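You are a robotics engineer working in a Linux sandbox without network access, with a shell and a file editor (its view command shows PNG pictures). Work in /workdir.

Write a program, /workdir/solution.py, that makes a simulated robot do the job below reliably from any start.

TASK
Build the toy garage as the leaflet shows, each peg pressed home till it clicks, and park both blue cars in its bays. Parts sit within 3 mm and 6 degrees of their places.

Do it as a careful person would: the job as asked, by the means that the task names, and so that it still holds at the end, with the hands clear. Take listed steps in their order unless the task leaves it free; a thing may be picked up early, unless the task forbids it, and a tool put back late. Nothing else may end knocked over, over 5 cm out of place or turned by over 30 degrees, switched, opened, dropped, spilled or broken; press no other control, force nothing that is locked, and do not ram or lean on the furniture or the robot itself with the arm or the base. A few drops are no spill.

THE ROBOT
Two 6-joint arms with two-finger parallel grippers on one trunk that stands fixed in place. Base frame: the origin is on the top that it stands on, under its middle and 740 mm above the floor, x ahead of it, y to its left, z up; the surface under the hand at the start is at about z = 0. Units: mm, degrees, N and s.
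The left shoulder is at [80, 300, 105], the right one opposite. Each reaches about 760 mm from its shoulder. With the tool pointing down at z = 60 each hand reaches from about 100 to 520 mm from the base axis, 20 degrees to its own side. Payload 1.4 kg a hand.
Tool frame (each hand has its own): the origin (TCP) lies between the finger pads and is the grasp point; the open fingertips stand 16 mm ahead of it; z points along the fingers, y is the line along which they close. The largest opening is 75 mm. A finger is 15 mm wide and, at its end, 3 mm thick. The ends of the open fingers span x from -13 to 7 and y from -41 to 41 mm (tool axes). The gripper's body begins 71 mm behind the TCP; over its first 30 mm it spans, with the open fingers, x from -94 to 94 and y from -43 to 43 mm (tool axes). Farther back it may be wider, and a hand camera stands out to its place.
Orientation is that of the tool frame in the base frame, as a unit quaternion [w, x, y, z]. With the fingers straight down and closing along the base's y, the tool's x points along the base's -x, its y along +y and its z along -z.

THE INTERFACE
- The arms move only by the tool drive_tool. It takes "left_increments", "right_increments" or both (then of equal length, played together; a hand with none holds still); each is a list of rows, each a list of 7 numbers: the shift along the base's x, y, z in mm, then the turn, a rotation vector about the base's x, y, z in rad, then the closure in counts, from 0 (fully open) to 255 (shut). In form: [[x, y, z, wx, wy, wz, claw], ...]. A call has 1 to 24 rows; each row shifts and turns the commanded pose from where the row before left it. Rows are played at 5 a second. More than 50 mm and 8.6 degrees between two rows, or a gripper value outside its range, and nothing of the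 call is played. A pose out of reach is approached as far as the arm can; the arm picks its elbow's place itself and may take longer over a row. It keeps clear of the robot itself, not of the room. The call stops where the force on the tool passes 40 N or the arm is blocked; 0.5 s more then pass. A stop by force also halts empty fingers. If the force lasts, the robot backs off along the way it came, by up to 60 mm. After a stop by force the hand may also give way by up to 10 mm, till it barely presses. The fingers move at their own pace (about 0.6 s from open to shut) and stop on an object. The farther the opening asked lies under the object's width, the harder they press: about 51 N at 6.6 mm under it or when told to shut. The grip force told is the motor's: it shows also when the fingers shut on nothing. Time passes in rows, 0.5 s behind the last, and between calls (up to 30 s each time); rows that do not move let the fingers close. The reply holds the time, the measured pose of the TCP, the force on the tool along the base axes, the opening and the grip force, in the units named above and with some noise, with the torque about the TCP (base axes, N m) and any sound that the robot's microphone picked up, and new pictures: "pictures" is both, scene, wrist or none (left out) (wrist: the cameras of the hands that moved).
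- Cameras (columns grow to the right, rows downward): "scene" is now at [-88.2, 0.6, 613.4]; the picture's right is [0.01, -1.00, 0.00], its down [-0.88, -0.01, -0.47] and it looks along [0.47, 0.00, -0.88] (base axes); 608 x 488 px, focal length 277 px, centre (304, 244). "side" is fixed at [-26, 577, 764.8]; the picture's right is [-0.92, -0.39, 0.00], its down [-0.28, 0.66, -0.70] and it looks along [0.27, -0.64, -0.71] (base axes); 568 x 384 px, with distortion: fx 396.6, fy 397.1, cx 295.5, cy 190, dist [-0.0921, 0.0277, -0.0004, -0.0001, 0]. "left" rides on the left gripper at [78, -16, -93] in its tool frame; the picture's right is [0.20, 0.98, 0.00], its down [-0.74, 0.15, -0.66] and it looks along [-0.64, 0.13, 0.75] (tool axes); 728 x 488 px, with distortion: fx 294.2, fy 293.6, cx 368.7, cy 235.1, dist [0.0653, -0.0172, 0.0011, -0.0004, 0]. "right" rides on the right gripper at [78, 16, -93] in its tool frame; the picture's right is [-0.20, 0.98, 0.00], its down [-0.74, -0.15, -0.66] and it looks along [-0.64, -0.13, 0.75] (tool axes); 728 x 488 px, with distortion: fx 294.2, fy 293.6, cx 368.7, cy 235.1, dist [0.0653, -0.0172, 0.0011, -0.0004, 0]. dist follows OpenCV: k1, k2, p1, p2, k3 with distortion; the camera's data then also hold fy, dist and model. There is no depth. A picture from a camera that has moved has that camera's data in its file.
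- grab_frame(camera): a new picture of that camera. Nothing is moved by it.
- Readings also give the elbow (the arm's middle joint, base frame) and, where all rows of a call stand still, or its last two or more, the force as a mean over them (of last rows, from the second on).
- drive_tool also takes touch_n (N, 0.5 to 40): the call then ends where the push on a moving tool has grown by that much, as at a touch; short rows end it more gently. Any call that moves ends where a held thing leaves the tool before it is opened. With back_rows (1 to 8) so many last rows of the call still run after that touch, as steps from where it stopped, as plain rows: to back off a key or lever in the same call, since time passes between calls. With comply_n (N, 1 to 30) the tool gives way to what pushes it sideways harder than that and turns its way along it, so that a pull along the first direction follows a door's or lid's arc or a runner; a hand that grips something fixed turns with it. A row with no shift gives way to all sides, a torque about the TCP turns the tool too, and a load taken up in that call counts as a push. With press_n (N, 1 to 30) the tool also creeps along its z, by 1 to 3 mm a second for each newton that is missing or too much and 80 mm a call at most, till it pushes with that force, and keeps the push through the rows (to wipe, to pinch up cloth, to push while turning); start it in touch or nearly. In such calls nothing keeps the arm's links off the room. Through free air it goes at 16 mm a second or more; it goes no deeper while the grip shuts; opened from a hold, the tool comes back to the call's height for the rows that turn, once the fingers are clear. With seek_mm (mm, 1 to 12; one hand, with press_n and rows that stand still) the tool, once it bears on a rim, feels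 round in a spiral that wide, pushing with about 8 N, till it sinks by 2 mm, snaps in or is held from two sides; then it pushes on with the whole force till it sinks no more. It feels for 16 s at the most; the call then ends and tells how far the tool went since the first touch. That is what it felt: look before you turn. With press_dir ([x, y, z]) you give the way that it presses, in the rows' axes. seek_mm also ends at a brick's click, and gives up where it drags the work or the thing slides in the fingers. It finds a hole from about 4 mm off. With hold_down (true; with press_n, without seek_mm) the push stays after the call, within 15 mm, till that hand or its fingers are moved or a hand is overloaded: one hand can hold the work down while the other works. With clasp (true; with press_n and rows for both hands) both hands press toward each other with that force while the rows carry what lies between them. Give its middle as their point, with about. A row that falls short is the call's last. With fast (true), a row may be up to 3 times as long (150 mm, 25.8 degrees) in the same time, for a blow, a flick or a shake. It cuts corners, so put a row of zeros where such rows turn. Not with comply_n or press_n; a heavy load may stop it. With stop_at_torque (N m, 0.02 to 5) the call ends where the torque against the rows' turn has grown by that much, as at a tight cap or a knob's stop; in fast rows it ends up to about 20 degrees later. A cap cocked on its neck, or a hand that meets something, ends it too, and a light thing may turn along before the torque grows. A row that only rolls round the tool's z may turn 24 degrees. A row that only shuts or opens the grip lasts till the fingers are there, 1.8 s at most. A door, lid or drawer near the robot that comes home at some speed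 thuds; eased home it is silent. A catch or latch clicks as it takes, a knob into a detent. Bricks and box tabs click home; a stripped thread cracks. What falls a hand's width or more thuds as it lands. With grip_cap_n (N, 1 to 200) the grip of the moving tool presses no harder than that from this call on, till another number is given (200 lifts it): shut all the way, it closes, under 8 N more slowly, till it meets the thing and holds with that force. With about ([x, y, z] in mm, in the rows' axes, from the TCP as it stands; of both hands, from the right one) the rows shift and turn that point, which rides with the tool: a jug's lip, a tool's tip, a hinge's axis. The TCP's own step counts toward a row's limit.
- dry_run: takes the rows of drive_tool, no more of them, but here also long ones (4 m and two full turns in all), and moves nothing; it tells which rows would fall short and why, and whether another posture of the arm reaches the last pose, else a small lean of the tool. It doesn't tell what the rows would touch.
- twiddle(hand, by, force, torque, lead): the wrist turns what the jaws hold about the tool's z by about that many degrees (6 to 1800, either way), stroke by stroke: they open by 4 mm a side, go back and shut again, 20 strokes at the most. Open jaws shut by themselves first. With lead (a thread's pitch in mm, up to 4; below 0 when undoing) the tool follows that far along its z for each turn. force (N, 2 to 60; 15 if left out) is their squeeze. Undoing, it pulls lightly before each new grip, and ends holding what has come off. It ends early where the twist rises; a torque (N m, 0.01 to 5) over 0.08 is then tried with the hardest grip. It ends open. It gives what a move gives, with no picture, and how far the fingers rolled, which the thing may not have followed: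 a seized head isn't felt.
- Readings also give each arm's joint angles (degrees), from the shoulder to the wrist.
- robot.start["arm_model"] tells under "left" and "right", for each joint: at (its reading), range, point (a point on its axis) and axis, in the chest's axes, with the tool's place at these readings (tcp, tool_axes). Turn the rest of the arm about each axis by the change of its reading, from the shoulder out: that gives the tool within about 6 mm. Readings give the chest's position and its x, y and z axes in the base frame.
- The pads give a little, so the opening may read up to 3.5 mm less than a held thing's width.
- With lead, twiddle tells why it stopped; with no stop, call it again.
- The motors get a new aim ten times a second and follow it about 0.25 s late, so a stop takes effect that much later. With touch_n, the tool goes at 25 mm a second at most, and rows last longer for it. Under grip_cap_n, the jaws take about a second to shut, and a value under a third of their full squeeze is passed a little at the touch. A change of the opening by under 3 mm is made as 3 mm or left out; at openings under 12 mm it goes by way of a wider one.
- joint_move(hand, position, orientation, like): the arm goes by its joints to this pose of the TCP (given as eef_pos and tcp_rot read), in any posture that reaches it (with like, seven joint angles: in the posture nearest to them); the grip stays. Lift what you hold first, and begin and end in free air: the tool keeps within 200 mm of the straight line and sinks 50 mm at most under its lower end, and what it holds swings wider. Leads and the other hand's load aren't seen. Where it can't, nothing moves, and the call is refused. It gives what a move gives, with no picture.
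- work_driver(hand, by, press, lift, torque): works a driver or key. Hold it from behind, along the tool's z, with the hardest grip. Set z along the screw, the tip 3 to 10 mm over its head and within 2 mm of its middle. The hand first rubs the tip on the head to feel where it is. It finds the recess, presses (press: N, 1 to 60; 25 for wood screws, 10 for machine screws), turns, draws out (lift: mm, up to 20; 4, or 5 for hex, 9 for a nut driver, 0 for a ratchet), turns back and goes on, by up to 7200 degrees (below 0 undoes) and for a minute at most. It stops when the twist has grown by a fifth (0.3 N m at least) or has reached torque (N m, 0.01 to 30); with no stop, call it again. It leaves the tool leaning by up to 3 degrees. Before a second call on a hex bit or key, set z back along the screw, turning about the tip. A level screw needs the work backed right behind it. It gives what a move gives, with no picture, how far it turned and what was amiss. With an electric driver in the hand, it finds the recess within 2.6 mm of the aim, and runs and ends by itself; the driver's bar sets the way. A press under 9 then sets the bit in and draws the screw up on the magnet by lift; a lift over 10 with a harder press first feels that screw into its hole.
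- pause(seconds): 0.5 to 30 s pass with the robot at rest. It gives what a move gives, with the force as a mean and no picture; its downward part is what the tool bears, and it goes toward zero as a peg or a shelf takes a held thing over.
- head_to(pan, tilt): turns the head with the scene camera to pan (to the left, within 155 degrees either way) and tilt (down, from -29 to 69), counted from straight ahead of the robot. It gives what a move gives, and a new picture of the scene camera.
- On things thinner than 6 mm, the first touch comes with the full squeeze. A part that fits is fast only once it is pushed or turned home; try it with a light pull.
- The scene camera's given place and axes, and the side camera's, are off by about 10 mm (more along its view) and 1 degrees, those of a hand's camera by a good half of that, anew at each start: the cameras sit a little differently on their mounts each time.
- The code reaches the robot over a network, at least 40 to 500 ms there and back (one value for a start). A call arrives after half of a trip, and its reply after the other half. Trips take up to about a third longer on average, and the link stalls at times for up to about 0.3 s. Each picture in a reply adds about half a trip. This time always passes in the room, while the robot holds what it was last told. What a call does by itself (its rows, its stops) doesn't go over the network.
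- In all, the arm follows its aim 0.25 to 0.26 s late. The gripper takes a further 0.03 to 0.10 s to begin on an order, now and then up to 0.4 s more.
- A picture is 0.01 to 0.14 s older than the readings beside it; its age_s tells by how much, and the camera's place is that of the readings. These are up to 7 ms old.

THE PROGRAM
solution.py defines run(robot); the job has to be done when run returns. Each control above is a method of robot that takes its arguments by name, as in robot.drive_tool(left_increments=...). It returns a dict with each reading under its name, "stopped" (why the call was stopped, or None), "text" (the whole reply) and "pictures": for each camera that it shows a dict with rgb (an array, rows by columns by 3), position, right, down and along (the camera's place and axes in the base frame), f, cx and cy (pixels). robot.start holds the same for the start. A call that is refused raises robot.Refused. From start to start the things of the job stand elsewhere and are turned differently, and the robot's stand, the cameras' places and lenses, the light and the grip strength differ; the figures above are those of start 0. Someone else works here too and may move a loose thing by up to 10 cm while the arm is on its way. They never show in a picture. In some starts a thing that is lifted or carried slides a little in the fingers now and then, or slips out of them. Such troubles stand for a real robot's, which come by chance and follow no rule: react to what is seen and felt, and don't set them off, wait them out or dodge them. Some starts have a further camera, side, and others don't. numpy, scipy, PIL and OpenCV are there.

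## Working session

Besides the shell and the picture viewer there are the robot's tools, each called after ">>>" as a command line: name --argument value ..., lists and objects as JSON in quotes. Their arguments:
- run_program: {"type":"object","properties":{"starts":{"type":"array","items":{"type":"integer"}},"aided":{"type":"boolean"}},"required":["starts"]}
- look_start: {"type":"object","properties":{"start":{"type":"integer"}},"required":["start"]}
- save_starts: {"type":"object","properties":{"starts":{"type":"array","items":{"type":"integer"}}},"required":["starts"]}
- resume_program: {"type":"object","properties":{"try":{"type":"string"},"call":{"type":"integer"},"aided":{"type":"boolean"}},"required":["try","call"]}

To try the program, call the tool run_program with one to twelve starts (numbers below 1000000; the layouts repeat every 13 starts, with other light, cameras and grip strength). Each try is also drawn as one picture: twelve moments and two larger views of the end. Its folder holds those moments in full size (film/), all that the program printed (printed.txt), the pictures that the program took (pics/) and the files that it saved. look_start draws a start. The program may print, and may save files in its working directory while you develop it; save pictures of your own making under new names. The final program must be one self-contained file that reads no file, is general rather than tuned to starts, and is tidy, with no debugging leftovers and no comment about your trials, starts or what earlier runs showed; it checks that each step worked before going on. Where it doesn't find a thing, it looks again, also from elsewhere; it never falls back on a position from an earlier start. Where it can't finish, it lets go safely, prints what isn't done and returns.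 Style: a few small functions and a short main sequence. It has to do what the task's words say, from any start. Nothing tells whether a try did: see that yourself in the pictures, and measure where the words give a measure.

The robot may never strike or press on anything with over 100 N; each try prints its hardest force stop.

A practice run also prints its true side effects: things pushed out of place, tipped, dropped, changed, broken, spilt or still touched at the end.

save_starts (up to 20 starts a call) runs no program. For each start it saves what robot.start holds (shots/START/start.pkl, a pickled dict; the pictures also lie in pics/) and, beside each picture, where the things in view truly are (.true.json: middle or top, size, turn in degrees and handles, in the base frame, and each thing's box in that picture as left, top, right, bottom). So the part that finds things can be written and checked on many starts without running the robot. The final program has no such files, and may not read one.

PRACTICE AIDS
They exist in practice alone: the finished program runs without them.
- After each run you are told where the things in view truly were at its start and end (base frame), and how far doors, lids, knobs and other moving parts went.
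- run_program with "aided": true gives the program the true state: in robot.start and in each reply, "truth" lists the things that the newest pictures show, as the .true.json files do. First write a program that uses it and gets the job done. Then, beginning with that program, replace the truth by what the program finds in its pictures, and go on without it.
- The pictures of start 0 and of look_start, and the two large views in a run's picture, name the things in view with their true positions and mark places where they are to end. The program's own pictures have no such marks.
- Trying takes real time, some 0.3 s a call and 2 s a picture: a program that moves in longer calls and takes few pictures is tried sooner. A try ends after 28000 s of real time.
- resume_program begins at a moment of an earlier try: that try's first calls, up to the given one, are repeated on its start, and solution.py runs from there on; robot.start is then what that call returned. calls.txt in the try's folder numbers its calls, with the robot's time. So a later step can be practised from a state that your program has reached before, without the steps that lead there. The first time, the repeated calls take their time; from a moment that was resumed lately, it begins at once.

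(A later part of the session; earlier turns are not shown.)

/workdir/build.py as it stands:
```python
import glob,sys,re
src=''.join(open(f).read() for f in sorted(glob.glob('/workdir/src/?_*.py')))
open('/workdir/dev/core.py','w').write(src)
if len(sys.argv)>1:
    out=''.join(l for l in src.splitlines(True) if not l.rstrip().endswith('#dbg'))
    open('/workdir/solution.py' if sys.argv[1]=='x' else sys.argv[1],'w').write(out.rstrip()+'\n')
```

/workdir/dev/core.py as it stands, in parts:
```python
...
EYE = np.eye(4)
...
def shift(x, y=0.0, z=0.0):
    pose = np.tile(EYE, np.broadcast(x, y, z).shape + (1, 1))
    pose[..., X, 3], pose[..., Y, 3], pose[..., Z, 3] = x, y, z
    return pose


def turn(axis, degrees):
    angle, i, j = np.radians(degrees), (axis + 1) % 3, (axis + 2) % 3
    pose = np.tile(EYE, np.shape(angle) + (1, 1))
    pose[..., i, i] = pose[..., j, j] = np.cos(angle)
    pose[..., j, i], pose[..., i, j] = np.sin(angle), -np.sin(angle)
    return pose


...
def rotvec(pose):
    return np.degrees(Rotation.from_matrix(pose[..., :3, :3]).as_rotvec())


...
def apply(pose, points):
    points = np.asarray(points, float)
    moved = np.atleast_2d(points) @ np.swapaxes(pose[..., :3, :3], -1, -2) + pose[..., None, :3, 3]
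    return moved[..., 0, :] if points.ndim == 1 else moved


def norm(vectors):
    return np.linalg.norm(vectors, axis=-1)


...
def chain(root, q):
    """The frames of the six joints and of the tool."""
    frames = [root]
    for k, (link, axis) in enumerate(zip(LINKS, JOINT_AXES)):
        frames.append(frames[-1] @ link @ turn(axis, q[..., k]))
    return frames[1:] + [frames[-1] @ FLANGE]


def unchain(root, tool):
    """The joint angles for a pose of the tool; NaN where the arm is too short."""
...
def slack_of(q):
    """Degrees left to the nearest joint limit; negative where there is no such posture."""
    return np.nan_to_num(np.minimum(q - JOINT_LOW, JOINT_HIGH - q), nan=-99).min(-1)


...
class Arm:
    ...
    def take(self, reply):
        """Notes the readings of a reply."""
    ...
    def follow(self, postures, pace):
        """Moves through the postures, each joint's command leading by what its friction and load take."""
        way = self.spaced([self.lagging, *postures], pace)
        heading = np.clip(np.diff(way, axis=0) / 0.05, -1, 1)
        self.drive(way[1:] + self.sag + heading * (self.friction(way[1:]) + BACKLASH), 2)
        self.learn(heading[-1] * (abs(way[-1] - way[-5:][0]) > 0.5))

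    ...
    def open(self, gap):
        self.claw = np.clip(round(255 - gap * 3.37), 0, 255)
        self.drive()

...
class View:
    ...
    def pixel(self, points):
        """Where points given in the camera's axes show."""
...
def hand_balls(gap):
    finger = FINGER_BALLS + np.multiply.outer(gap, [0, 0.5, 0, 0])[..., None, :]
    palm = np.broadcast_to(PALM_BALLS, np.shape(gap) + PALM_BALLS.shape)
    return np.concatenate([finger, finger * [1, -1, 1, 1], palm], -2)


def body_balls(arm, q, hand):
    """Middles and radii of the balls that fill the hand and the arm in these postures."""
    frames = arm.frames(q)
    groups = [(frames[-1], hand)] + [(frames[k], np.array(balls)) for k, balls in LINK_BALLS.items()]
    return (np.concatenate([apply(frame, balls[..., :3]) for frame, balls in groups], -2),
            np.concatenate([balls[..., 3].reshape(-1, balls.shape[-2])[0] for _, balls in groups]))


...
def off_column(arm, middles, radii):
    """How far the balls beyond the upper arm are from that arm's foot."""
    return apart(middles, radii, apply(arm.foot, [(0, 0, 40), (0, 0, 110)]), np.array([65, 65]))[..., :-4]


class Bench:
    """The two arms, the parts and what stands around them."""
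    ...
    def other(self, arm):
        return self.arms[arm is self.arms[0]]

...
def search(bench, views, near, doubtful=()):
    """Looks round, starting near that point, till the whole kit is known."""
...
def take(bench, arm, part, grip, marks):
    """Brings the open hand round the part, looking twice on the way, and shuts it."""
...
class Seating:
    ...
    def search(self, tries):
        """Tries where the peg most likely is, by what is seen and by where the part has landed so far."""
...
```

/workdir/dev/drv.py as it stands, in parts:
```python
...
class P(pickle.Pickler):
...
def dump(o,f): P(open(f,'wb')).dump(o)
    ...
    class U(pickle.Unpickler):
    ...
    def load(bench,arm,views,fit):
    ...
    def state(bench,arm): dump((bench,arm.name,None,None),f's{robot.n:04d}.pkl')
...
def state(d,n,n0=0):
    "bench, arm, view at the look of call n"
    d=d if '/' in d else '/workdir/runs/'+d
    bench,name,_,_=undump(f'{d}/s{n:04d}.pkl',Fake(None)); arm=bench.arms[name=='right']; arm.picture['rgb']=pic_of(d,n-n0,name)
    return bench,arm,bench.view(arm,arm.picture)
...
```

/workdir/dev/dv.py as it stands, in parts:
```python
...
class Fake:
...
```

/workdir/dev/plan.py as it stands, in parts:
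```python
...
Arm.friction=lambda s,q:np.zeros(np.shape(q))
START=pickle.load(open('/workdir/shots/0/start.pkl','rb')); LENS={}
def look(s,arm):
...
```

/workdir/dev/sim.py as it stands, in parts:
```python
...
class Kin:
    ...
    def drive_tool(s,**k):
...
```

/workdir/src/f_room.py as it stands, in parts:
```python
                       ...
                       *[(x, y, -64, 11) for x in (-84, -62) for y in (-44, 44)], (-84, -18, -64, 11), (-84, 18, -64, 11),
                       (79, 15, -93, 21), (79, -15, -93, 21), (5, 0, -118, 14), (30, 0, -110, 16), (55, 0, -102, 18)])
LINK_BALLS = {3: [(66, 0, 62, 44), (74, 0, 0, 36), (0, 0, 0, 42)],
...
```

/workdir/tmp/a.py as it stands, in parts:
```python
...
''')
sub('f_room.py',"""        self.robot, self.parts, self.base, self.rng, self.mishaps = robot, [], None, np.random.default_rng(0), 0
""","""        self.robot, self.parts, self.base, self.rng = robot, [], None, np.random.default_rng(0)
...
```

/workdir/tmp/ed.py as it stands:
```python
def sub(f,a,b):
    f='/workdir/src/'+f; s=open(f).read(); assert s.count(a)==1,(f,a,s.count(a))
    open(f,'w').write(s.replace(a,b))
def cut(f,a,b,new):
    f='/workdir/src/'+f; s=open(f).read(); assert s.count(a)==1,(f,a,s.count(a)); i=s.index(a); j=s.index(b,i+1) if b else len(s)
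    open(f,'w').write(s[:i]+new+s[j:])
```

```bash
cd /workdir && cat > solution.py <<'EOF'
import sys; sys.path.insert(0,'/workdir/dev')
from drv import *
def run(robot):
    b=Bench(robot); rng=np.random.default_rng(1); out=[]
    np.set_printoptions(precision=2,suppress=True,linewidth=200)
    for arm in b.arms:
        arm.follow([np.array([0,-5,100,65,0,0.])],36)
    for arm in b.arms:
        n=0
        while n<330:
            r,az=rng.uniform([70,-100],[230,100])
            T=shift(*arm.foot[:3,3])@turn(Z,az)@shift(r,0,rng.uniform(-30,200))@turn(Y,180+rng.uniform(-35,45))@turn(X,rng.normal()*15)@turn(Z,rng.uniform(0,360))
            q=unchain(arm.foot,T)
            if not slack_of(q)>1: continue
            if off_column(arm,*body_balls(arm,q,hand_balls(75))).min()>25: continue
            way=np.r_[np.linspace(arm.aim,arm.aim+(q-arm.aim)*0.6,7),np.linspace(arm.aim+(q-arm.aim)*0.6,q,19)[1:]]
            poses=chain(arm.foot,way)[-1]
            steps=np.c_[np.diff(poses[:,:3,3],axis=0),np.radians(rotvec(poses[1:]@inv(poses[:-1])))]
            claw=int(rng.choice([0,180]))
            try: t=robot.dry_run(**{arm.name+'_increments':[[*map(float,s),claw] for s in steps]})['text']
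            except robot.Refused as e: t='REF '+str(e)
            out.append((arm.name,claw,way,t)); n+=1
    pickle.dump(out,open('dry.pkl','wb'))
    arm=b.arms[0]
    for k in range(3):
        r=robot.drive_tool(left_increments=[[0]*7]); print('before',r['left_eef_pos'],r['left_joint angles'],r['clock'])
        r=robot.joint_move(hand='left',position=r['left_eef_pos'],orientation=r['left_tcp_rot'],like=r['left_joint angles'])
        print('after ',r['left_eef_pos'],r['left_joint angles'],r['clock'],[k for k in r if k not in robot.start]); arm.take(r); arm.aim=arm.q
        g=arm.q+[5,-3,4,-6,5,20]; arm.follow([g],36); print('miss',arm.q-g)
EOF
```

```text
(no output)
```

>>> run_program --starts '[73]' --aided true

```text
start 73: the program ran to its end; ended at 57 s after 676 calls; force stops 0; side effects: none; picture: runs/032_start73/film.png
truly, at the start (base frame, mm): garage base middle [297.0, 231.0, 12.0], turned 161.0 degrees; parking deck middle [400.0, 490.0, 25.0], turned -90.0 degrees; mini coupe middle [240.0, -50.0, 17.0], turned -90.0 degrees; mini coupe middle [240.0, -155.0, 17.0], turned -90.0 degrees; fuel pump middle [334.0, -131.0, 12.0], turned 97.0 degrees; fuel pump middle [424.0, 52.0, 8.0], turned -132.0 degrees; pillar middle [465.0, -18.0, 45.0], turned -90.0 degrees; pillar middle [465.0, -76.0, 45.0], turned -90.0 degrees; pillar middle [465.0, -134.0, 45.0], turned -90.0 degrees; pillar middle [465.0, -192.0, 45.0], turned -90.0 degrees; garage ramp middle [260.0, 473.0, 28.0], turned 74.0 degrees; lamp post middle [400.0, -18.0, 38.0], turned -90.0 degrees; lamp post middle [400.0, -76.0, 38.0], turned -90.0 degrees; parking sign middle [330.0, -192.0, 36.0], turned -90.0 degrees; railing middle [199.0, 54.0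, 5.0], turned -1.0 degrees; railing middle [142.0, -156.0, 5.0], turned 138.0 degrees
truly, at the end (base frame, mm): garage base middle [297.0, 231.0, 12.0], turned 161.0 degrees; parking deck middle [400.0, 490.0, 25.0], turned -90.0 degrees; mini coupe middle [240.0, -50.0, 17.0], turned -90.0 degrees; mini coupe middle [240.0, -155.0, 17.0], turned -90.0 degrees; fuel pump middle [334.0, -131.0, 12.0], turned 97.0 degrees; fuel pump middle [424.0, 52.0, 8.0], turned -132.0 degrees; pillar middle [465.0, -18.0, 45.0], turned -90.0 degrees; pillar middle [465.0, -76.0, 45.0], turned -90.0 degrees; pillar middle [465.0, -134.0, 45.0], turned -90.0 degrees; pillar middle [465.0, -192.0, 45.0], turned -90.0 degrees; garage ramp middle [260.0, 473.0, 28.0], turned 74.0 degrees; lamp post middle [400.0, -18.0, 38.0], turned -90.0 degrees; lamp post middle [400.0, -76.0, 38.0], turned -90.0 degrees; parking sign middle [330.0, -192.0, 36.0], turned -90.0 degrees; railing middle [199.0, 54.0, 5.0], turned -1.0 degrees; railing middle [142.0, -156.0, 5.0], turned 138.0 degrees
before [345.6, 302.0, 163.2] [-0.2, -5.3, 0.0, 100.9, 64.5, 90.2, -0.1] 48.1
after  [345.5, 301.5, 163.0] [-0.2, -5.3, 0.0, 100.9, 64.5, 90.2, -0.1] 48.9 []
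miss [ 0.54  0.08 -0.04  0.29 -0.19  0.46]
before [349.5, 359.2, 163.9] [-5.7, -8.2, 0.0, 104.8, 58.8, 95.0, -20.7] 51.3
after  [349.6, 358.5, 163.4] [-5.6, -8.2, 0.0, 104.9, 58.7, 95.0, -20.6] 52.0 []
miss [-0.46  0.25 -0.34  0.52  0.49 -0.84]
before [348.9, 410.7, 171.8] [-10.2, -11.0, 0.0, 108.6, 53.2, 100.4, -39.9] 54.5
after  [349.0, 410.2, 171.3] [-10.1, -11.0, 0.0, 108.7, 53.2, 100.4, -39.9] 55.3 []
miss [ 0.43 -0.11 -0.01 -0.07 -0.38  0.3 ]
```

```bash
cd /workdir/dev && cat > a3.py <<'EOF'
from drv import *
import collections
np.set_printoptions(precision=1,suppress=True,linewidth=200)
D=pickle.load(open('../runs/032_start73/dry.pkl','rb')); b=Bench(Fake(pickle.load(open('/workdir/shots/0/start.pkl','rb'))))
print(collections.Counter(re.sub(r'[\d.]+','#',t[t.find('(row'):][:70]) if '(row' in t else t[:60] for *_,t in D).most_common(8))
good,bad=[],[]
for name,claw,way,t in D:
    arm=b.arms[name=='right']; gap=75-claw/3.4
    m=re.search(r'\(row (\d+): ([^;]*); short by ([\d.]+)',t)
    k=int(m[1]) if m else 25
    if m and 'body' not in m[2]: good+=[(arm,gap,q) for q in way[1:k][-4:]]; continue
    good+=[(arm,gap,q) for q in way[1:k][-4:]]
    if m: bad.append((arm,gap,way[k],float(m[3]),way[k-1]))
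def room(arm,gap,q): return off_column(arm,*body_balls(arm,q,hand_balls(gap)))
g=np.array([room(*x).min() for x in good]); bb=np.array([room(*x[:3]).min() for x in bad])
print(len(g),len(bb),'good',np.percentile(g,[0,1,5,25,50]),'bad',np.percentile(bb,[0,25,50,75,90,95,100]))
H=hand_balls(75)
for k in np.argsort(-bb)[:14]:
    x=bad[k]; r=room(*x[:3]); j=r.argmin(); mid,_=body_balls(x[0],x[2],hand_balls(x[1]))
    print(round(bb[k]),x[3],x[2],j,H[j] if j<len(H) else '',mid[j]-x[0].foot[:3,3])
pickle.dump(([(a.name,g,q) for a,g,q in good],[(a.name,*r) for a,*r in bad]),open('../tmp/body.pkl','wb'))
EOF
python a3.py; grep -n "ramp" ../runs/028_start73/out.txt | head -3; awk '/checkpoint.*ramp/ {f=1} /checkpoint.*sign/ {f=0} f' ../runs/028_start73/out.txt | grep -v "track\|look\|load\| line\| open\|at grasp" | cut -c1-160 | head -50
```

```text
[("(row #: the arm would meet the robot's body; short by # mm and # ", 394), ('every row is in reach', 221), ("(row #: the arm would meet the robot's body; short by # mm and # d", 40), ("(row #: the arm would meet the robot's body; short by # mm and #", 5)]
2640 439 good [-52.4 -37.4 -20.9   0.2  11.8] bad [-56.2 -11.1  -2.2  10.   23.8  31.6  63.1]
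63 5.0 [ 80.4  -4.7 127.9  78.1   9.2 -92.2] 95 [-62.  44. -64.  11.] [-10.  135.5 139.7]
56 6.0 [ 72.1   9.8 134.3  68.3   0.8 -88.4] 95 [-62.  44. -64.  11.] [ 19.1 126.6  76.5]
55 4.0 [-73.   15.8 123.1  76.1   6.3 -55.7] 0 [ 5.3 38.8 14.   1.3] [  21.8 -118.6   25.3]
51 10.0 [-75.1  17.7 130.9  66.3   7.9 -61.9] 0 [ 5.3 38.8 14.   1.3] [  14.5 -103.6  -13.3]
49 6.0 [ 93.9  10.4 130.5  61.8   0.1 -40.5] 98 [ 79.  15. -93.  21.] [ 60.2 120.8 116.2]
48 8.0 [-51.4  -3.1 134.6  69.6   2.3 -74.7] 85 [ -7.  36. -76.  17.] [  62.2 -114.2  112.9]
45 4.0 [ 80.8 -17.  146.7  53.6 -14.2 -77.5] 81 [-30.  36. -76.  17.] [ 47.2 116.6  89.6]
44 8.0 [ 63.5 -15.4 134.2  69.9   8.9  58.1] 82 [ -7. -36. -76.  17.] [ 29.9 118.6 142.2]
44 9.0 [ 81.9   7.5 133.4  61.5   3.7 -45.2] 98 [ 79.  15. -93.  21.] [ 86.4  96.5 110.8]
43 6.0 [-86.9  11.6 123.3  62.4  15.2  -4.6] 99 [ 79. -15. -93.  21.] [   2.3 -128.   124.8]
42 9.0 [-53.9  -2.3 142.9  58.1 -20.2  88. ] 82 [ -7. -36. -76.  17.] [ 73.2 -96.7  67.5]
40 5.0 [-71.2 -23.7 152.8  47.8  24.5  74.5] 78 [-30. -36. -76.  17.] [ 74.8 -92.6  82.3]
39 3.0 [ 91.3 -22.6 145.2  57.   -4.5 -95.1] 95 [-62.  44. -64.  11.] [ -8.4 112.9  89.9]
39 8.0 [-82.5   9.1 126.3  76.1  -8.6  83.6] 35 [  5.3 -38.8  14.    1.3] [  30.6 -100.4   35.6]
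362:== checkpoint 586 ramp cpu 160 clock 966.4
363:pick ramp [253.92 475.72  28.4 ] left (np.int64(42), np.int64(55)) [ 0.   -0.25 -0.97]
365:    [593] look left [-0.46 -1.01 -0.4  -1.02 -0.3  -0.45] ramp:1.00/116 tray:0.91/35
== checkpoint 586 ramp cpu 160 clock 966.4
pick ramp [253.92 475.72  28.4 ] left (np.int64(42), np.int64(55)) [ 0.   -0.25 -0.97]
  gap 30.4 42 [-0.1  0.6  1.1]
  direct left [inf]
  via 17.15084880294046 19.78394997844107
hand over 48 [-75.88 -12.24 113.83  44.9   31.71  86.12]
  gap 47.2 48 [-0.6 -1.  -0.3]
  direct right [inf]
  via inf inf
a ramp cannot be seated as it is held
  search [220.    95.87  15.  ] 1 {'ramp': 1} 0
  search [203.04 109.42   2.69] 1 {'ramp': 1} 1
== checkpoint 657 ramp cpu 204 clock 1099.8
pick ramp [203.98 109.5    3.29] right (np.int64(48), np.int64(61)) [-0.29  0.04 -0.96]
  gap 47.2 48 [0.5 0.  0.3]
  direct right [inf]
  via 20.546216523586587 22.57914521496975
hand over 48 [ 22.4    3.91  93.37  55.86  42.9  -59.22]
  gap 47.2 48 [-0.2 -0.1 -0.3]
  direct left [inf]
  via 15.111895978935918 16.861567168440253
hand over 42 [-57.89 -23.08 117.33  37.65 -11.36 101.12]
  gap 32.5 42 [1.2 0.5 0. ]
  direct right [inf]
  via 9.037504318559439 10.424411569964581
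hand over 48 [ 36.12  28.01 111.26 -34.56  63.36  65.76]
  gap 47.6 48 [ 0.1 -0.4 -0.6]
  direct left [2.83]
seat left [ 0.01  0.   -1.  ] [-16.68   0.4   53.   179.73   0.19  -1.07]
  watcher 379 [  -0.5  -262.98  101.83] 0.96 0.37
      cross 0.94 [ 0.16 -0.93 -0.1 ] [ 0.19 -0.07 -0.38]
  off [-18.32   5.86  37.3 ] [ 1.35 -0.07  1.96]
      cross 0.9 [ 0.52 -0.3  -0.46] [ 0.44 -0.06 -0.58]
  off [-1.51 -0.58 14.21] [0.22 0.05 0.21]
  aimed [ 0.  0. -0.] [ 0.61  0.3  13.12] [0.72 1.64 0.13]
  pecked [-2.45  1.14  5.71] [-2.5  0.2  3.6]
  jiggled [-2.12  1.26  5.14] [-2.3 -0.2  1. ]
      cross 0.95 [ 0.78  0.3  -0.83] [ 0.57 -0.01 -0.72]
  off [-0.68  0.25  4.73] [1.21 3.29 0.56]
  down [ 0.67 -0.48  2.81] [ 1.4 -1.6  3.5]
  press 10 [ 0.49 -0.19  2.01] [-0.2 -1.4 10.4]
  press 17 [ 0.48 -0.28  0.51] [ 0.5 -2.5 16.3]
    [782] left  {'heard': 'snap'}
  press 22 [ 1.22  0.24 -1.37] [ 0.5 -5.6 19.4]
```

```bash
cd /workdir/dev && cat > a4.py <<'EOF'
from drv import *
from scipy.optimize import minimize
np.set_printoptions(precision=1,suppress=True,linewidth=200)
good,bad=pickle.load(open('../tmp/body.pkl','rb'))
def pts(name,q,P):
    s=1 if name=='left' else -1
    p=apply(chain(EYE,q)[-1],P*[1,s,1]); return p*[1,s,1]
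img=np.full((2*520,3*520,3),255,np.uint8)
for c,P in enumerate(([0,0,0.],[0,0,-100.],[78,-16,-93.])):
    for row,(u,v) in enumerate(((0,1),(None,2))):
        for data,col in (([(b[0],b[1],b[4]) for b in bad],(0,160,0)),([b[:3] for b in bad],(0,0,255))):
            for name,g,q in data:
                p=pts(name,q,np.array(P)); a=p[0] if u==0 else norm(p[:2])
                cv2.circle(img,(int(c*520+130+a*1.2),int(row*520+(260-p[1] if u==0 else 440-p[2]*1.2))),2,col,-1)
        cv2.circle(img,(c*520+130,row*520+(260 if u==0 else 440)),4,(0,0,0),-1)
cv2.imwrite('../tmp/m.png',img)
EOF
python a4.py
```

```text
(no output)
```

View /workdir/tmp/m.png

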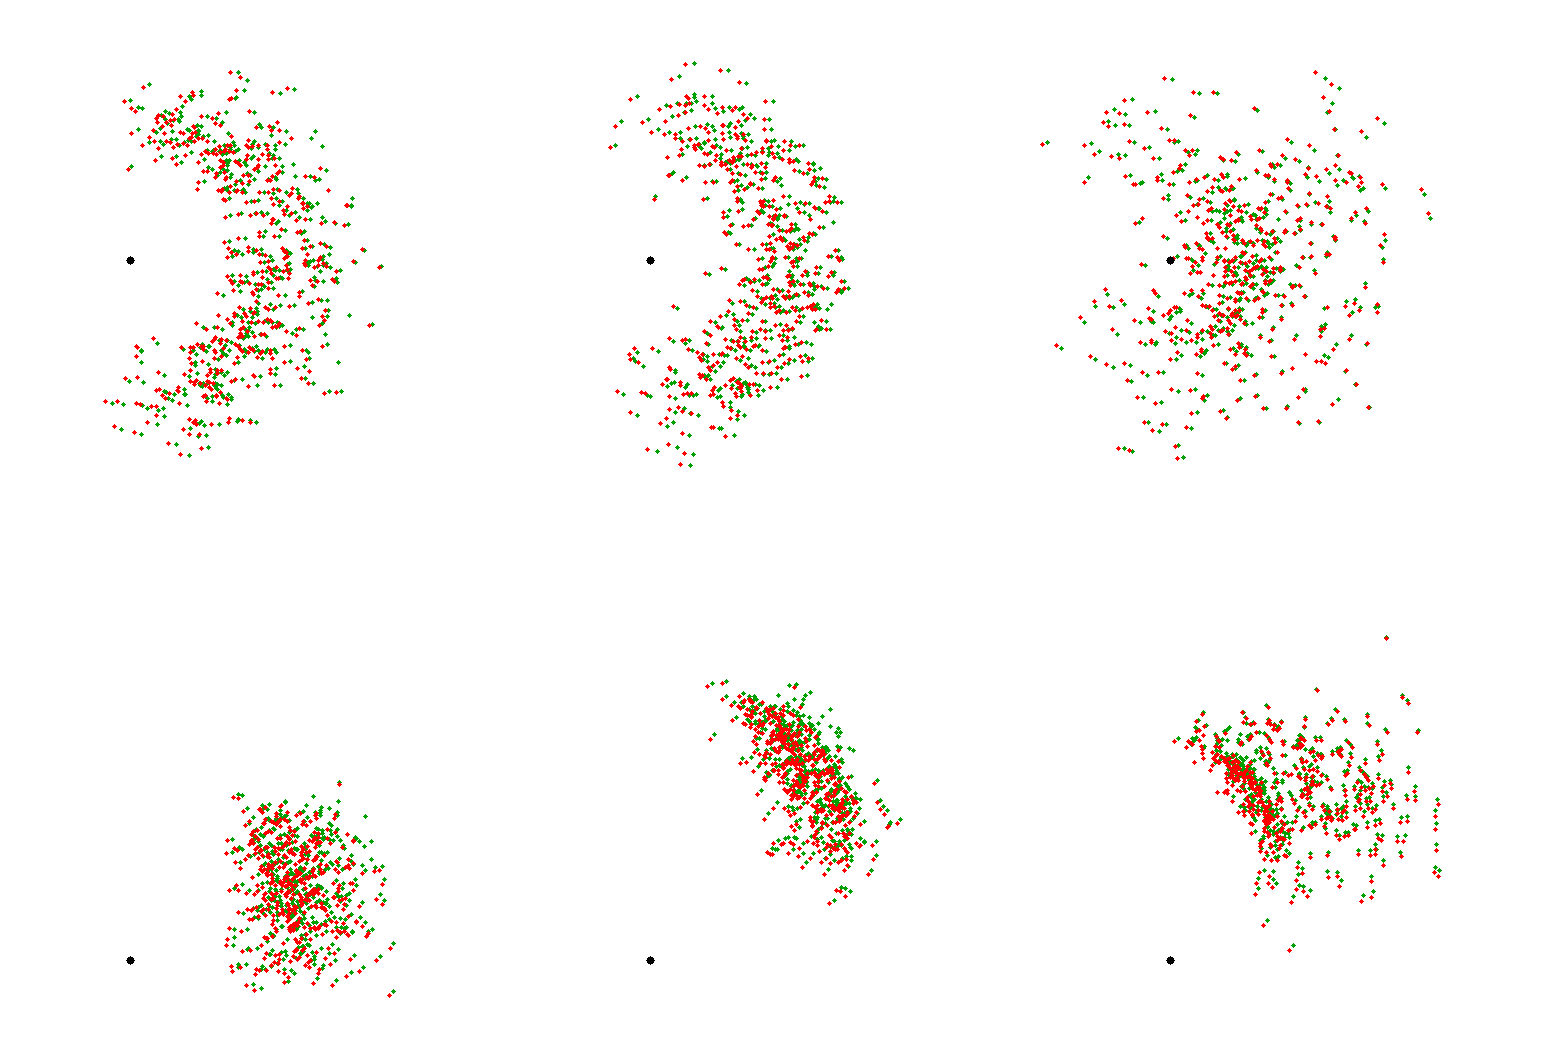

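```bash
cd /workdir/dev && cat > a5.py <<'EOF'
from drv import *
from scipy.optimize import minimize
np.set_printoptions(precision=1,suppress=True,linewidth=200)
good,bad=pickle.load(open('../tmp/body.pkl','rb'))
Q=np.array([b[2] for b in bad]); Q0=np.array([b[4] for b in bad]); G=np.array([b[1] for b in bad]); Sd=np.array([1 if b[0]=='left' else -1 for b in bad])
Qm=(Q+Q0)/2
Qg=np.array([g[2] for g in good]); Gg=np.array([g[1] for g in good])
def balls(q,gap):
    F=chain(EYE,q); H=hand_balls(gap); return F,apply(F[-1],H[...,:3]),H[0,:,3]
def seg(p,a,b):
    a,b=np.broadcast_to(a,p[:,0].shape)[:,None],np.broadcast_to(b,p[:,0].shape)[:,None]; t=np.clip(((p-a)*(b-a)).sum(-1)/((b-a)**2).sum(-1),0,1); return norm(p-a-t[...,None]*(b-a))
def parts(x,B):
    F,p,r=B
    up=seg(p,F[1][:,:3,3],F[2][:,:3,3])-r-x[0]
    col=seg(p,np.array([0,0,0.]),np.array([0,0,x[2]]))-r-x[1]
    box=norm(np.maximum(abs(p-[0,0,0])-[x[3],x[4],x[5]],0))-r-x[6]
    return np.array([up,col,box])
B=balls(Qm,G); Bg=balls(Qg,Gg)
def cost(x):
    m=parts(x,B).min((0,2)); return np.log1p((m/5)**2).sum()
best=None
for x0 in ([55,60,100,30,60,30,30],[45,70,60,20,90,10,20],[65,50,100,40,80,60,20]):
    r=minimize(cost,x0,method='Powell',options=dict(maxfev=900))
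    m=parts(r.x,B); print(r.x,round(r.fun),np.percentile(m.min((0,2)),[0,2,10,50,90,98,100]),np.bincount(m.min(2).argmin(0)))
    if best is None or r.fun<best.fun: best=r
m=parts(best.x,B); j=m.min(0).argmin(1); v=m.min((0,2)); H=hand_balls(75)
for k in np.unique(j):
    if (j==k).sum()>5: print(k,H[k],(j==k).sum(),np.percentile(v[j==k],[10,50,90]),np.bincount(m.min(2).argmin(0)[j==k],minlength=3))
EOF
python a5.py
```

```text
[ 43.2  18.3 100.   68.5 133.9  52.4  -3.5] 511 [-41.9 -30.6 -18.4  -0.4  11.6  21.9  33.8] [289   0 150]
[ 24.7  64.9  97.4 120.9 132.4  72.9  -5.7] 415 [-44.3 -34.8 -15.3  -0.9   5.4  16.5  37.6] [ 12 219 208]
[-393.1   66.9   94.3   46.8  119.2   73.2   -4.2] 456 [-45.5 -35.9 -16.8   0.2  10.6  20.5  36.7] [  0 308 131]
0 [ 5.3 38.8 14.   1.3] 8 [-0.5  1.6 29.4] [0 5 3]
3 [ 4.8 39.4  9.   1.9] 8 [3.6 3.9 3.9] [0 1 7]
12 [ 3.5 40.8 -4.   3.1] 7 [2.6 2.6 2.6] [0 0 7]
17 [  2.7  42.1 -12.    3.9] 15 [1.9 1.9 2.5] [ 0  2 13]
22 [  1.1  44.3 -22.    5.5] 16 [0.2 0.2 5.4] [ 0  3 13]
27 [ -0.9  47.  -34.    7.5] 15 [-1.8 -1.8  1.4] [ 0  1 14]
31 [ -3.9  50.9 -48.   10.5] 16 [-4.8 -4.   4.7] [ 0  6 10]
35 [  5.3 -38.8  14.    1.3] 15 [-7.1  4.4 15.4] [ 0  3 12]
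47 [  3.5 -40.8  -4.    3.1] 7 [ 2.6  2.6 11.3] [0 1 6]
52 [  2.7 -42.1 -12.    3.9] 11 [1.9 1.9 1.9] [ 0  0 11]
57 [  1.1 -44.3 -22.    5.5] 12 [0.2 0.3 4.2] [0 4 8]
62 [ -0.9 -47.  -34.    7.5] 15 [-1.8 -1.8  0.9] [ 0  3 12]
66 [ -3.9 -50.9 -48.   10.5] 16 [-4.8 -2.5  1. ] [0 7 9]
85 [ -7.  36. -76.  17.] 9 [-11.3 -11.3  12.3] [0 2 7]
98 [ 79.  15. -93.  21.] 97 [-32.3  -7.7   5.1] [ 6 74 17]
99 [ 79. -15. -93.  21.] 106 [-21.4  -1.8   4.6] [ 6 95  5]
```

```bash
cd /workdir/dev && cat > a6.py <<'EOF'
from drv import *
from scipy.optimize import least_squares
np.set_printoptions(precision=0,suppress=True,linewidth=200)
good,bad=pickle.load(open('../tmp/body.pkl','rb'))
Q=np.array([b[2] for b in bad]); Q0=np.array([b[4] for b in bad]); G=np.array([b[1] for b in bad]); Sd=np.array([1 if b[0]=='left' else -1 for b in bad])
Qm=(Q+Q0)/2*np.c_[Sd,np.ones((len(Sd),3)),Sd,Sd]
F=chain(EYE,Qm)
def seg(p,a,b):
    a,b=np.broadcast_to(a,p[:,0].shape)[:,None],np.broadcast_to(b,p[:,0].shape)[:,None]; t=np.clip(((p-a)*(b-a)).sum(-1)/((b-a)**2).sum(-1),0,1); return norm(p-a-t[...,None]*(b-a))
def parts(x):
    H=x[12:].reshape(-1,4); p=apply(F[-1],H[:,:3]); r=H[:,3]
    up=seg(p,F[1][:,:3,3],F[2][:,:3,3])-x[0]
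    col=seg(p,np.array([0,0,0.]),np.array([0,0,x[2]]))-x[1]
    box=norm(np.maximum(abs(p-[x[7],0,0])-[x[3],x[4],x[5]],0))-x[6]
    sh=seg(p,apply(F[0],[x[8],-x[9],x[10]]),apply(F[0],[x[8],x[9],x[10]]))-x[11]
    return np.array([up,col,box,sh])-r
def res(x,t):
    m=parts(x); lo=m.min((0,2),keepdims=True); return np.r_[lo[0,:,0]-t*np.log(np.exp(-(m-lo)/t).sum((0,2))),(x-x0)*0.05]
rng=np.random.default_rng(0); best=None
for trial in range(6):
    x0=np.r_[40,55,80,30,70,15,15,0,20,15,105,50,np.array([(0,35,0,15),(0,-35,0,15),(0,40,-45,20),(0,-40,-45,20),(-70,35,-76,25),(-70,-35,-76,25),(0,35,-76,25),(0,-35,-76,25),(79,-16,-93,25),(60,30,-85,20),(60,-30,-85,20),(-44,0,-140,40)]).ravel()]
    x=x0+rng.normal(size=len(x0))*8*(trial>0)
    for t in (6,2,0.5): r=least_squares(res,x,args=(t,),loss='soft_l1',f_scale=3,max_nfev=40); x=r.x
    m=parts(x); print(round(r.cost),np.percentile(m.min((0,2)),[0,2,10,50,90,98,100]),np.bincount(m.min(2).argmin(0)),x[:12])
    if best is None or r.cost<best.cost: best=r
m=parts(best.x); print(np.c_[best.x[12:].reshape(-1,4),np.bincount(m.min(0).argmin(1),minlength=12)])
EOF
timeout 550 python a6.py
```

```text
2104 [-15. -10.  -5.  -0.   4.   8.  40.] [125   1 122 191] [ 32.  38.  81.  11.  81.  46.  17.   1.   9.   0. 102.  47.]
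2369 [-15. -11.  -6.   0.   5.   9.  40.] [137   0 133 169] [ 37.  35.  94.   6.  78.  44.  24.   2.  12.   0. 105.  45.]
2168 [-16.  -8.  -4.   0.   5.   9.  38.] [ 49  60 130 200] [ 30.  43. 121.   9.  82.  43.  21.   3.  24.  -2. 106.  35.]
2276 [-15. -10.  -6.   0.   4.   9.  39.] [288   0 131  20] [ 35.  36.  89.   7.  78.  44.  21.   2.   8.   1. 111.  40.]
2329 [-15. -10.  -6.   0.   4.   8.  39.] [135   0 131 173] [ 35.  34.  85.   8.  79.  44.  22.   2.  14.  -0. 105.  42.]
2230 [-15. -10.  -5.   0.   4.   9.  31.] [ 91  31 129 188] [ 36.  37. 132.  12.  82.  45.  21.   1.  14.  -0. 104.  47.]
[[  -0.   34.   10.   17.   33.]
 [   9.  -48.   12.    7.   31.]
 [  -5.   42.  -38.   28.   46.]
 [ -14.  -35.  -24.   30.   30.]
 [ -63.   42.  -67.   37.   21.]
 [ -65.  -23.  -66.   52.   10.]
 [  -1.   63.  -67.   15.   30.]
 [   8.  -66.  -59.    9.   33.]
 [  94.  -19. -112.   20.  174.]
 [  72.   -1. -107.   12.    7.]
 [  85.  -74.  -89.  -18.   17.]
 [ -40.  -37.  -98.   38.    7.]]
```

```bash
cd /workdir/dev && grep -n "watcher" -A2 ../runs/028_start7[03]/out.txt | grep look | cut -c1-70; sed -n 71,73p drv.py; sed -n 105,110p drv.py; sed -n 1,60p ../src/d_view.py
```

```text
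../runs/028_start70/out.txt-274-    [451] look left [-0.76 -0.29  0.43
../runs/028_start73/out.txt-58-    [156] look right [ 1.9   0.99 -0.12
../runs/028_start73/out.txt-59-    [157] look left [-0.09 -0.91  0.45 
../runs/028_start73/out.txt-306-    [526] look right [ 2.23 -1.2   0.4
../runs/028_start73/out.txt-307-    [527] look left [ 0.2  -0.8  -0.19
../runs/028_start73/out.txt-345-    [571] look right [ 0.81  0.5   1.1
../runs/028_start73/out.txt-452-    [762] look right [ 0.3   1.84  0.9
../runs/028_start73/out.txt-453-    [763] look left [-0.46  0.46 -0.67
def crop(v,parts,focus,k=4,half=(75,75),raw=False):
    u=v.pixel(apply(v.sees(focus),focus.shape.centre)); x0=int(np.clip(u[0]-half[0],0,728-2*half[0])); y0=int(np.clip(u[1]-half[1],0,488-2*half[1]))
    im=draw(v,[] if raw else parts,k,not raw); return im[y0*k:(y0+2*half[1])*k,x0*k:(x0+2*half[0])*k]
def big(v,parts,k=2,rows=340):
    im=cv2.resize(v.rgb,None,fx=k,fy=k,interpolation=cv2.INTER_CUBIC)
    for p in parts:
        pts,al,col,out=visible_edges(v,p,parts)
        for u,o in zip(v.pixel(pts),out): cv2.circle(im,tuple(np.round((u+.5)*k-.5).astype(int)),2,(0,255,255) if o==1 else (255,0,255) if o>.2 else (255,255,0),-1)
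    return im[:rows*k]
# ---------------------------------------------------------------- pictures

# The outline of a finger as the hand's camera sees it: up its outer front edge, down its inner back edge.
FINGER = np.array([(6.7, 23.3, -50), (6.8, 17.3, -36), (6.75, 10.2, -19), (6.7, 7.6, -12.8), (6.5, 6.9, -8.4),
                   (6.5, 5.4, 0), (6.7, 2.75, 13.8), (6.2, 2.05, 15.5), (5.8, 0, 14.8), (-4.4, 0, 14.7),
                   (-16.7, 0, 1.25), (-24.8, 0.55, -7.8), (-40.9, 1.65, -25.7), (-55.3, 2.65, -41.6)])


def band(value, a, b, c, d):
    return np.clip(np.minimum((value - a) / (b - a), (d - value) / (d - c)), 0, 1)


def colour_maps(rgb):
    """How well each pixel goes with each of the kit's colours (0 to 255), whatever the light."""
    some = rgb[::4, ::4].reshape(-1, 3).astype(np.float32)
    pale = some[(some.min(1) > 0.7 * some.max(1)) & (some.max(1) > 120)]
    white = np.percentile(pale, 70, axis=0) if len(pale) > 300 else np.full(3, 200)
    smooth = cv2.GaussianBlur(rgb, (0, 0), 0.8).astype(np.float32) / white.astype(np.float32)
    hue, strength, value = cv2.split(cv2.cvtColor(smooth, cv2.COLOR_RGB2HSV))
    hue = np.where(hue > 320, hue - 360, hue)
    lit = band(value, 0.12, 0.22, 8, 9)
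    maps = [band(hue, -30, -15, 11, 18) * band(strength, 0.3, 0.5, 2, 3) * lit,
            band(hue, 11, 17, 44, 52) * band(np.maximum(strength, 1.35 * strength * value), 0.52, 0.62, 8, 9) * lit,
            band(hue, 33, 39, 62, 75) * band(strength, 0.42, 0.56, 2, 3) * lit,
            band(hue, 105, 122, 147, 158) * band(strength, 0.2, 0.35, 2, 3) * lit,
            band(hue, 185, 198, 235, 255) * band(strength, 0.28, 0.45, 2, 3) * lit,
            band(hue, 12, 20, 42, 50) * band(strength, 0.17, 0.27, 0.62, 0.72) * lit,
            band(value, 0.5, 0.78, 8, 9) * band(strength, -2, -1, 0.22, 0.33),
            band(value, 0.25, 0.38, 0.68, 0.88) * band(strength, -2, -1, 0.22, 0.32),
            band(value, -2, -1, 0.35, 0.6) * band(strength * value, -2, -1, 0.12, 0.2), 0 * hue]
    return np.stack([(255 * m).astype(np.uint8) for m in maps])


class View:
    """A picture with the place it was taken from.

    slack: the twist by which the tool was off its reckoned pose; free: how far each pixel sees past the robot.
    """

    def __init__(self, picture, arm=None, balls=None):
        self.rgb, self.arm = picture['rgb'], arm
        self.focal = np.array([picture['f'], picture.get('fy', picture['f'])], np.float32)
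        self.middle = np.array([picture['cx'], picture['cy']], np.float32)
        self.distortion = np.array(picture.get('dist', np.zeros(5)), np.float32)
        self.colours = colour_maps(self.rgb)
        self.free = np.pad(np.full(np.subtract(self.rgb.shape[:2], 10), 2000, np.uint16), 5)
        if arm:
            self.q, self.gap, self.balls = arm.lagging, arm.gap, balls
            self.place()
            self.mask_robot()
        else:
            self.pose = shift(*picture['position'])
            self.pose[:3, :3] = np.c_[picture['right'], picture['down'], picture['along']]

    def place(self, slack=(0, 0, 0, 0, 0, 0)):
        self.slack, self.tool = slack, self.arm.frames(self.q)[-1] @ twist(slack)
        self.pose = self.tool @ self.arm.camera

    def pixel(self, points):
        """Where points given in the camera's axes show."""
```

```bash
cd /workdir/dev && cat > a7.py <<'EOF'
from drv import *
ims=[]
for a in sys.argv[1:]:
    d,n=a.split(':'); b,arm,v=state(d,int(n)); o=b.other(arm)
    H=np.r_[PALM_BALLS,[(92,-18*o.side,-110,18)]]; P=apply(inv(v.pose)@o.pose,H[:,:3]); U=v.pixel(P); k=3
    im=cv2.resize(v.rgb,None,fx=k,fy=k,interpolation=cv2.INTER_CUBIC); im=(255*(im/255)**0.55).astype(np.uint8)
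    for j,(u,p,h) in enumerate(zip(U,P,H)):
        if j>=len(H)-6: cv2.circle(im,tuple((u*k).astype(int)),int(k*294*h[3]/p[2]),(255,0,0) if j==len(H)-1 else (0,255,255),1)
    c=(U[-4]*k).astype(int); im=cv2.copyMakeBorder(im,200,200,200,200,0); ims.append(im[c[1]:c[1]+400,c[0]:c[0]+400])
cv2.imwrite('../tmp/m.png',np.hstack([i for i in ims if i.shape[:2]==(400,400)])[:,:,::-1])
EOF
python a7.py 028_start73:156 028_start73:526 028_start73:762 028_start70:451
```

```text
(no output)
```

View /workdir/tmp/m.png

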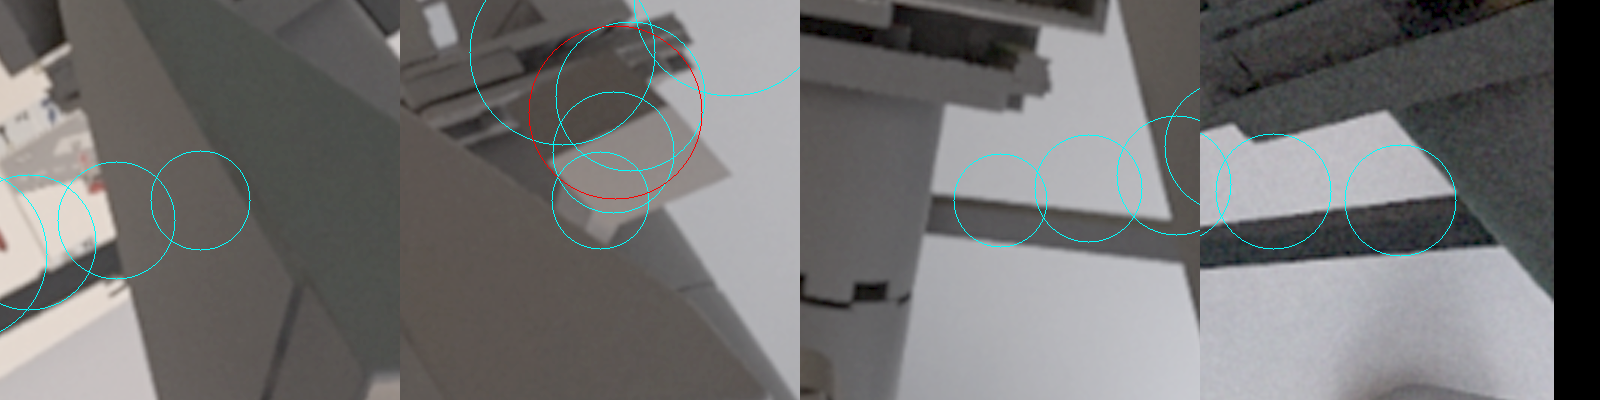

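```bash
cd /workdir/dev && sed -i 's/k=3/k=1.6/; s/U\[-4\]/U[-2]/' a7.py && python a7.py 028_start73:156 028_start73:526 028_start73:762 028_start70:451
```

```text
(no output)
```

View /workdir/tmp/m.png

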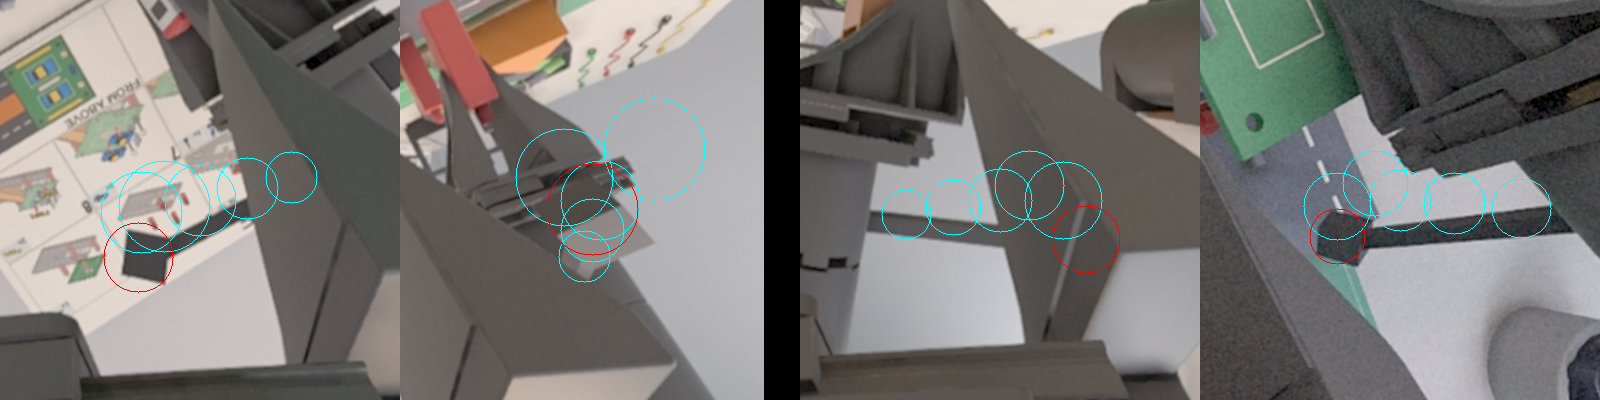

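```bash
cd /workdir/tmp && cat > e41.py <<'EOF'
from ed import *
sub('f_room.py','(79, 15, -93, 21), (79, -15, -93, 21), (5, 0, -118, 14), (30, 0, -110, 16), (55, 0, -102, 18)])',
 '(89, 17, -107, 21), (89, -17, -107, 21), (5, 0, -120, 14), (32, 0, -118, 16), (60, 0, -115, 20)])')
EOF
python e41.py && cd .. && python build.py && cd dev && cat > a8.py <<'EOF'
from drv import *
from scipy.optimize import least_squares
np.set_printoptions(precision=0,suppress=True,linewidth=200)
good,bad=pickle.load(open('../tmp/body.pkl','rb'))
Q=np.array([b[2] for b in bad]); Q0=np.array([b[4] for b in bad]); G=np.array([b[1] for b in bad]); Sd=np.array([1 if b[0]=='left' else -1 for b in bad])
Qm=(Q+Q0)/2
F=chain(EYE,Qm)
for label,gaps,side in (('gap as is',G,0),('gap 75',G*0+75,0),('75, one camera',G*0+75,1)):
  H=hand_balls(gaps).copy()
  if side: H[:,98:100,1]=-17*Sd[:,None]
  p=apply(F[-1],H[...,:3]); r=H[0,:,3]
  for upper in (0,1):
    def parts(x):
        B=[(0,y,x[1],x[2]) for y in (-x[0],-x[0]/2,x[0]/2,x[0])]+[(x[6],0,x[3],x[4])]
        m=[norm(p-b[:3])-b[3]-r for b in map(np.array,B)]
        if upper: m+=[norm(p-apply(F[1],(0,0,z))[:,None])-x[5]-r for z in (45,90,135)]
        return np.array(m).min(2)
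    res=lambda x:parts(x).min(0)
    o=least_squares(res,[70,30,45,105,60,45,5],loss='soft_l1',f_scale=3); print(label,upper,round(o.cost),o.x,np.percentile(res(o.x),[0,2,10,50,90,98,100]),np.bincount(parts(o.x).argmin(0)))
EOF
python a8.py
```

```text
gap as is 0 10161 [  76.   37.   45.   97.   62. -111.    8.] [-47. -37. -16.  -0.  16.  23.  48.] [ 72   2   1  56 308]
gap as is 1 9262 [76. 36. 46. 92. 58. 30. 13.] [-47. -33. -14.   0.  15.  24.  45.] [ 69   2   0  58 214  59  37]
gap 75 0 7481 [69. 37. 45. 94. 64. 55.  4.] [-46. -36. -14.  -0.   9.  17.  47.] [ 67   1   1  59 311]
gap 75 1 6389 [70. 38. 44. 87. 60. 29. 11.] [-48. -34. -12.  -0.   8.  13.  46.] [ 71   0   0  61 215  63  29]
75, one camera 0 5233 [69. 39. 45. 97. 64. 45.  3.] [-34. -17. -10.  -0.   8.  19.  46.] [ 71   2   3  62 301]
75, one camera 1 4006 [69. 40. 44. 88. 63. 33.  7.] [-34. -15.  -8.  -0.   8.  11.  41.] [ 72   0   1  63 214  67  22]
```

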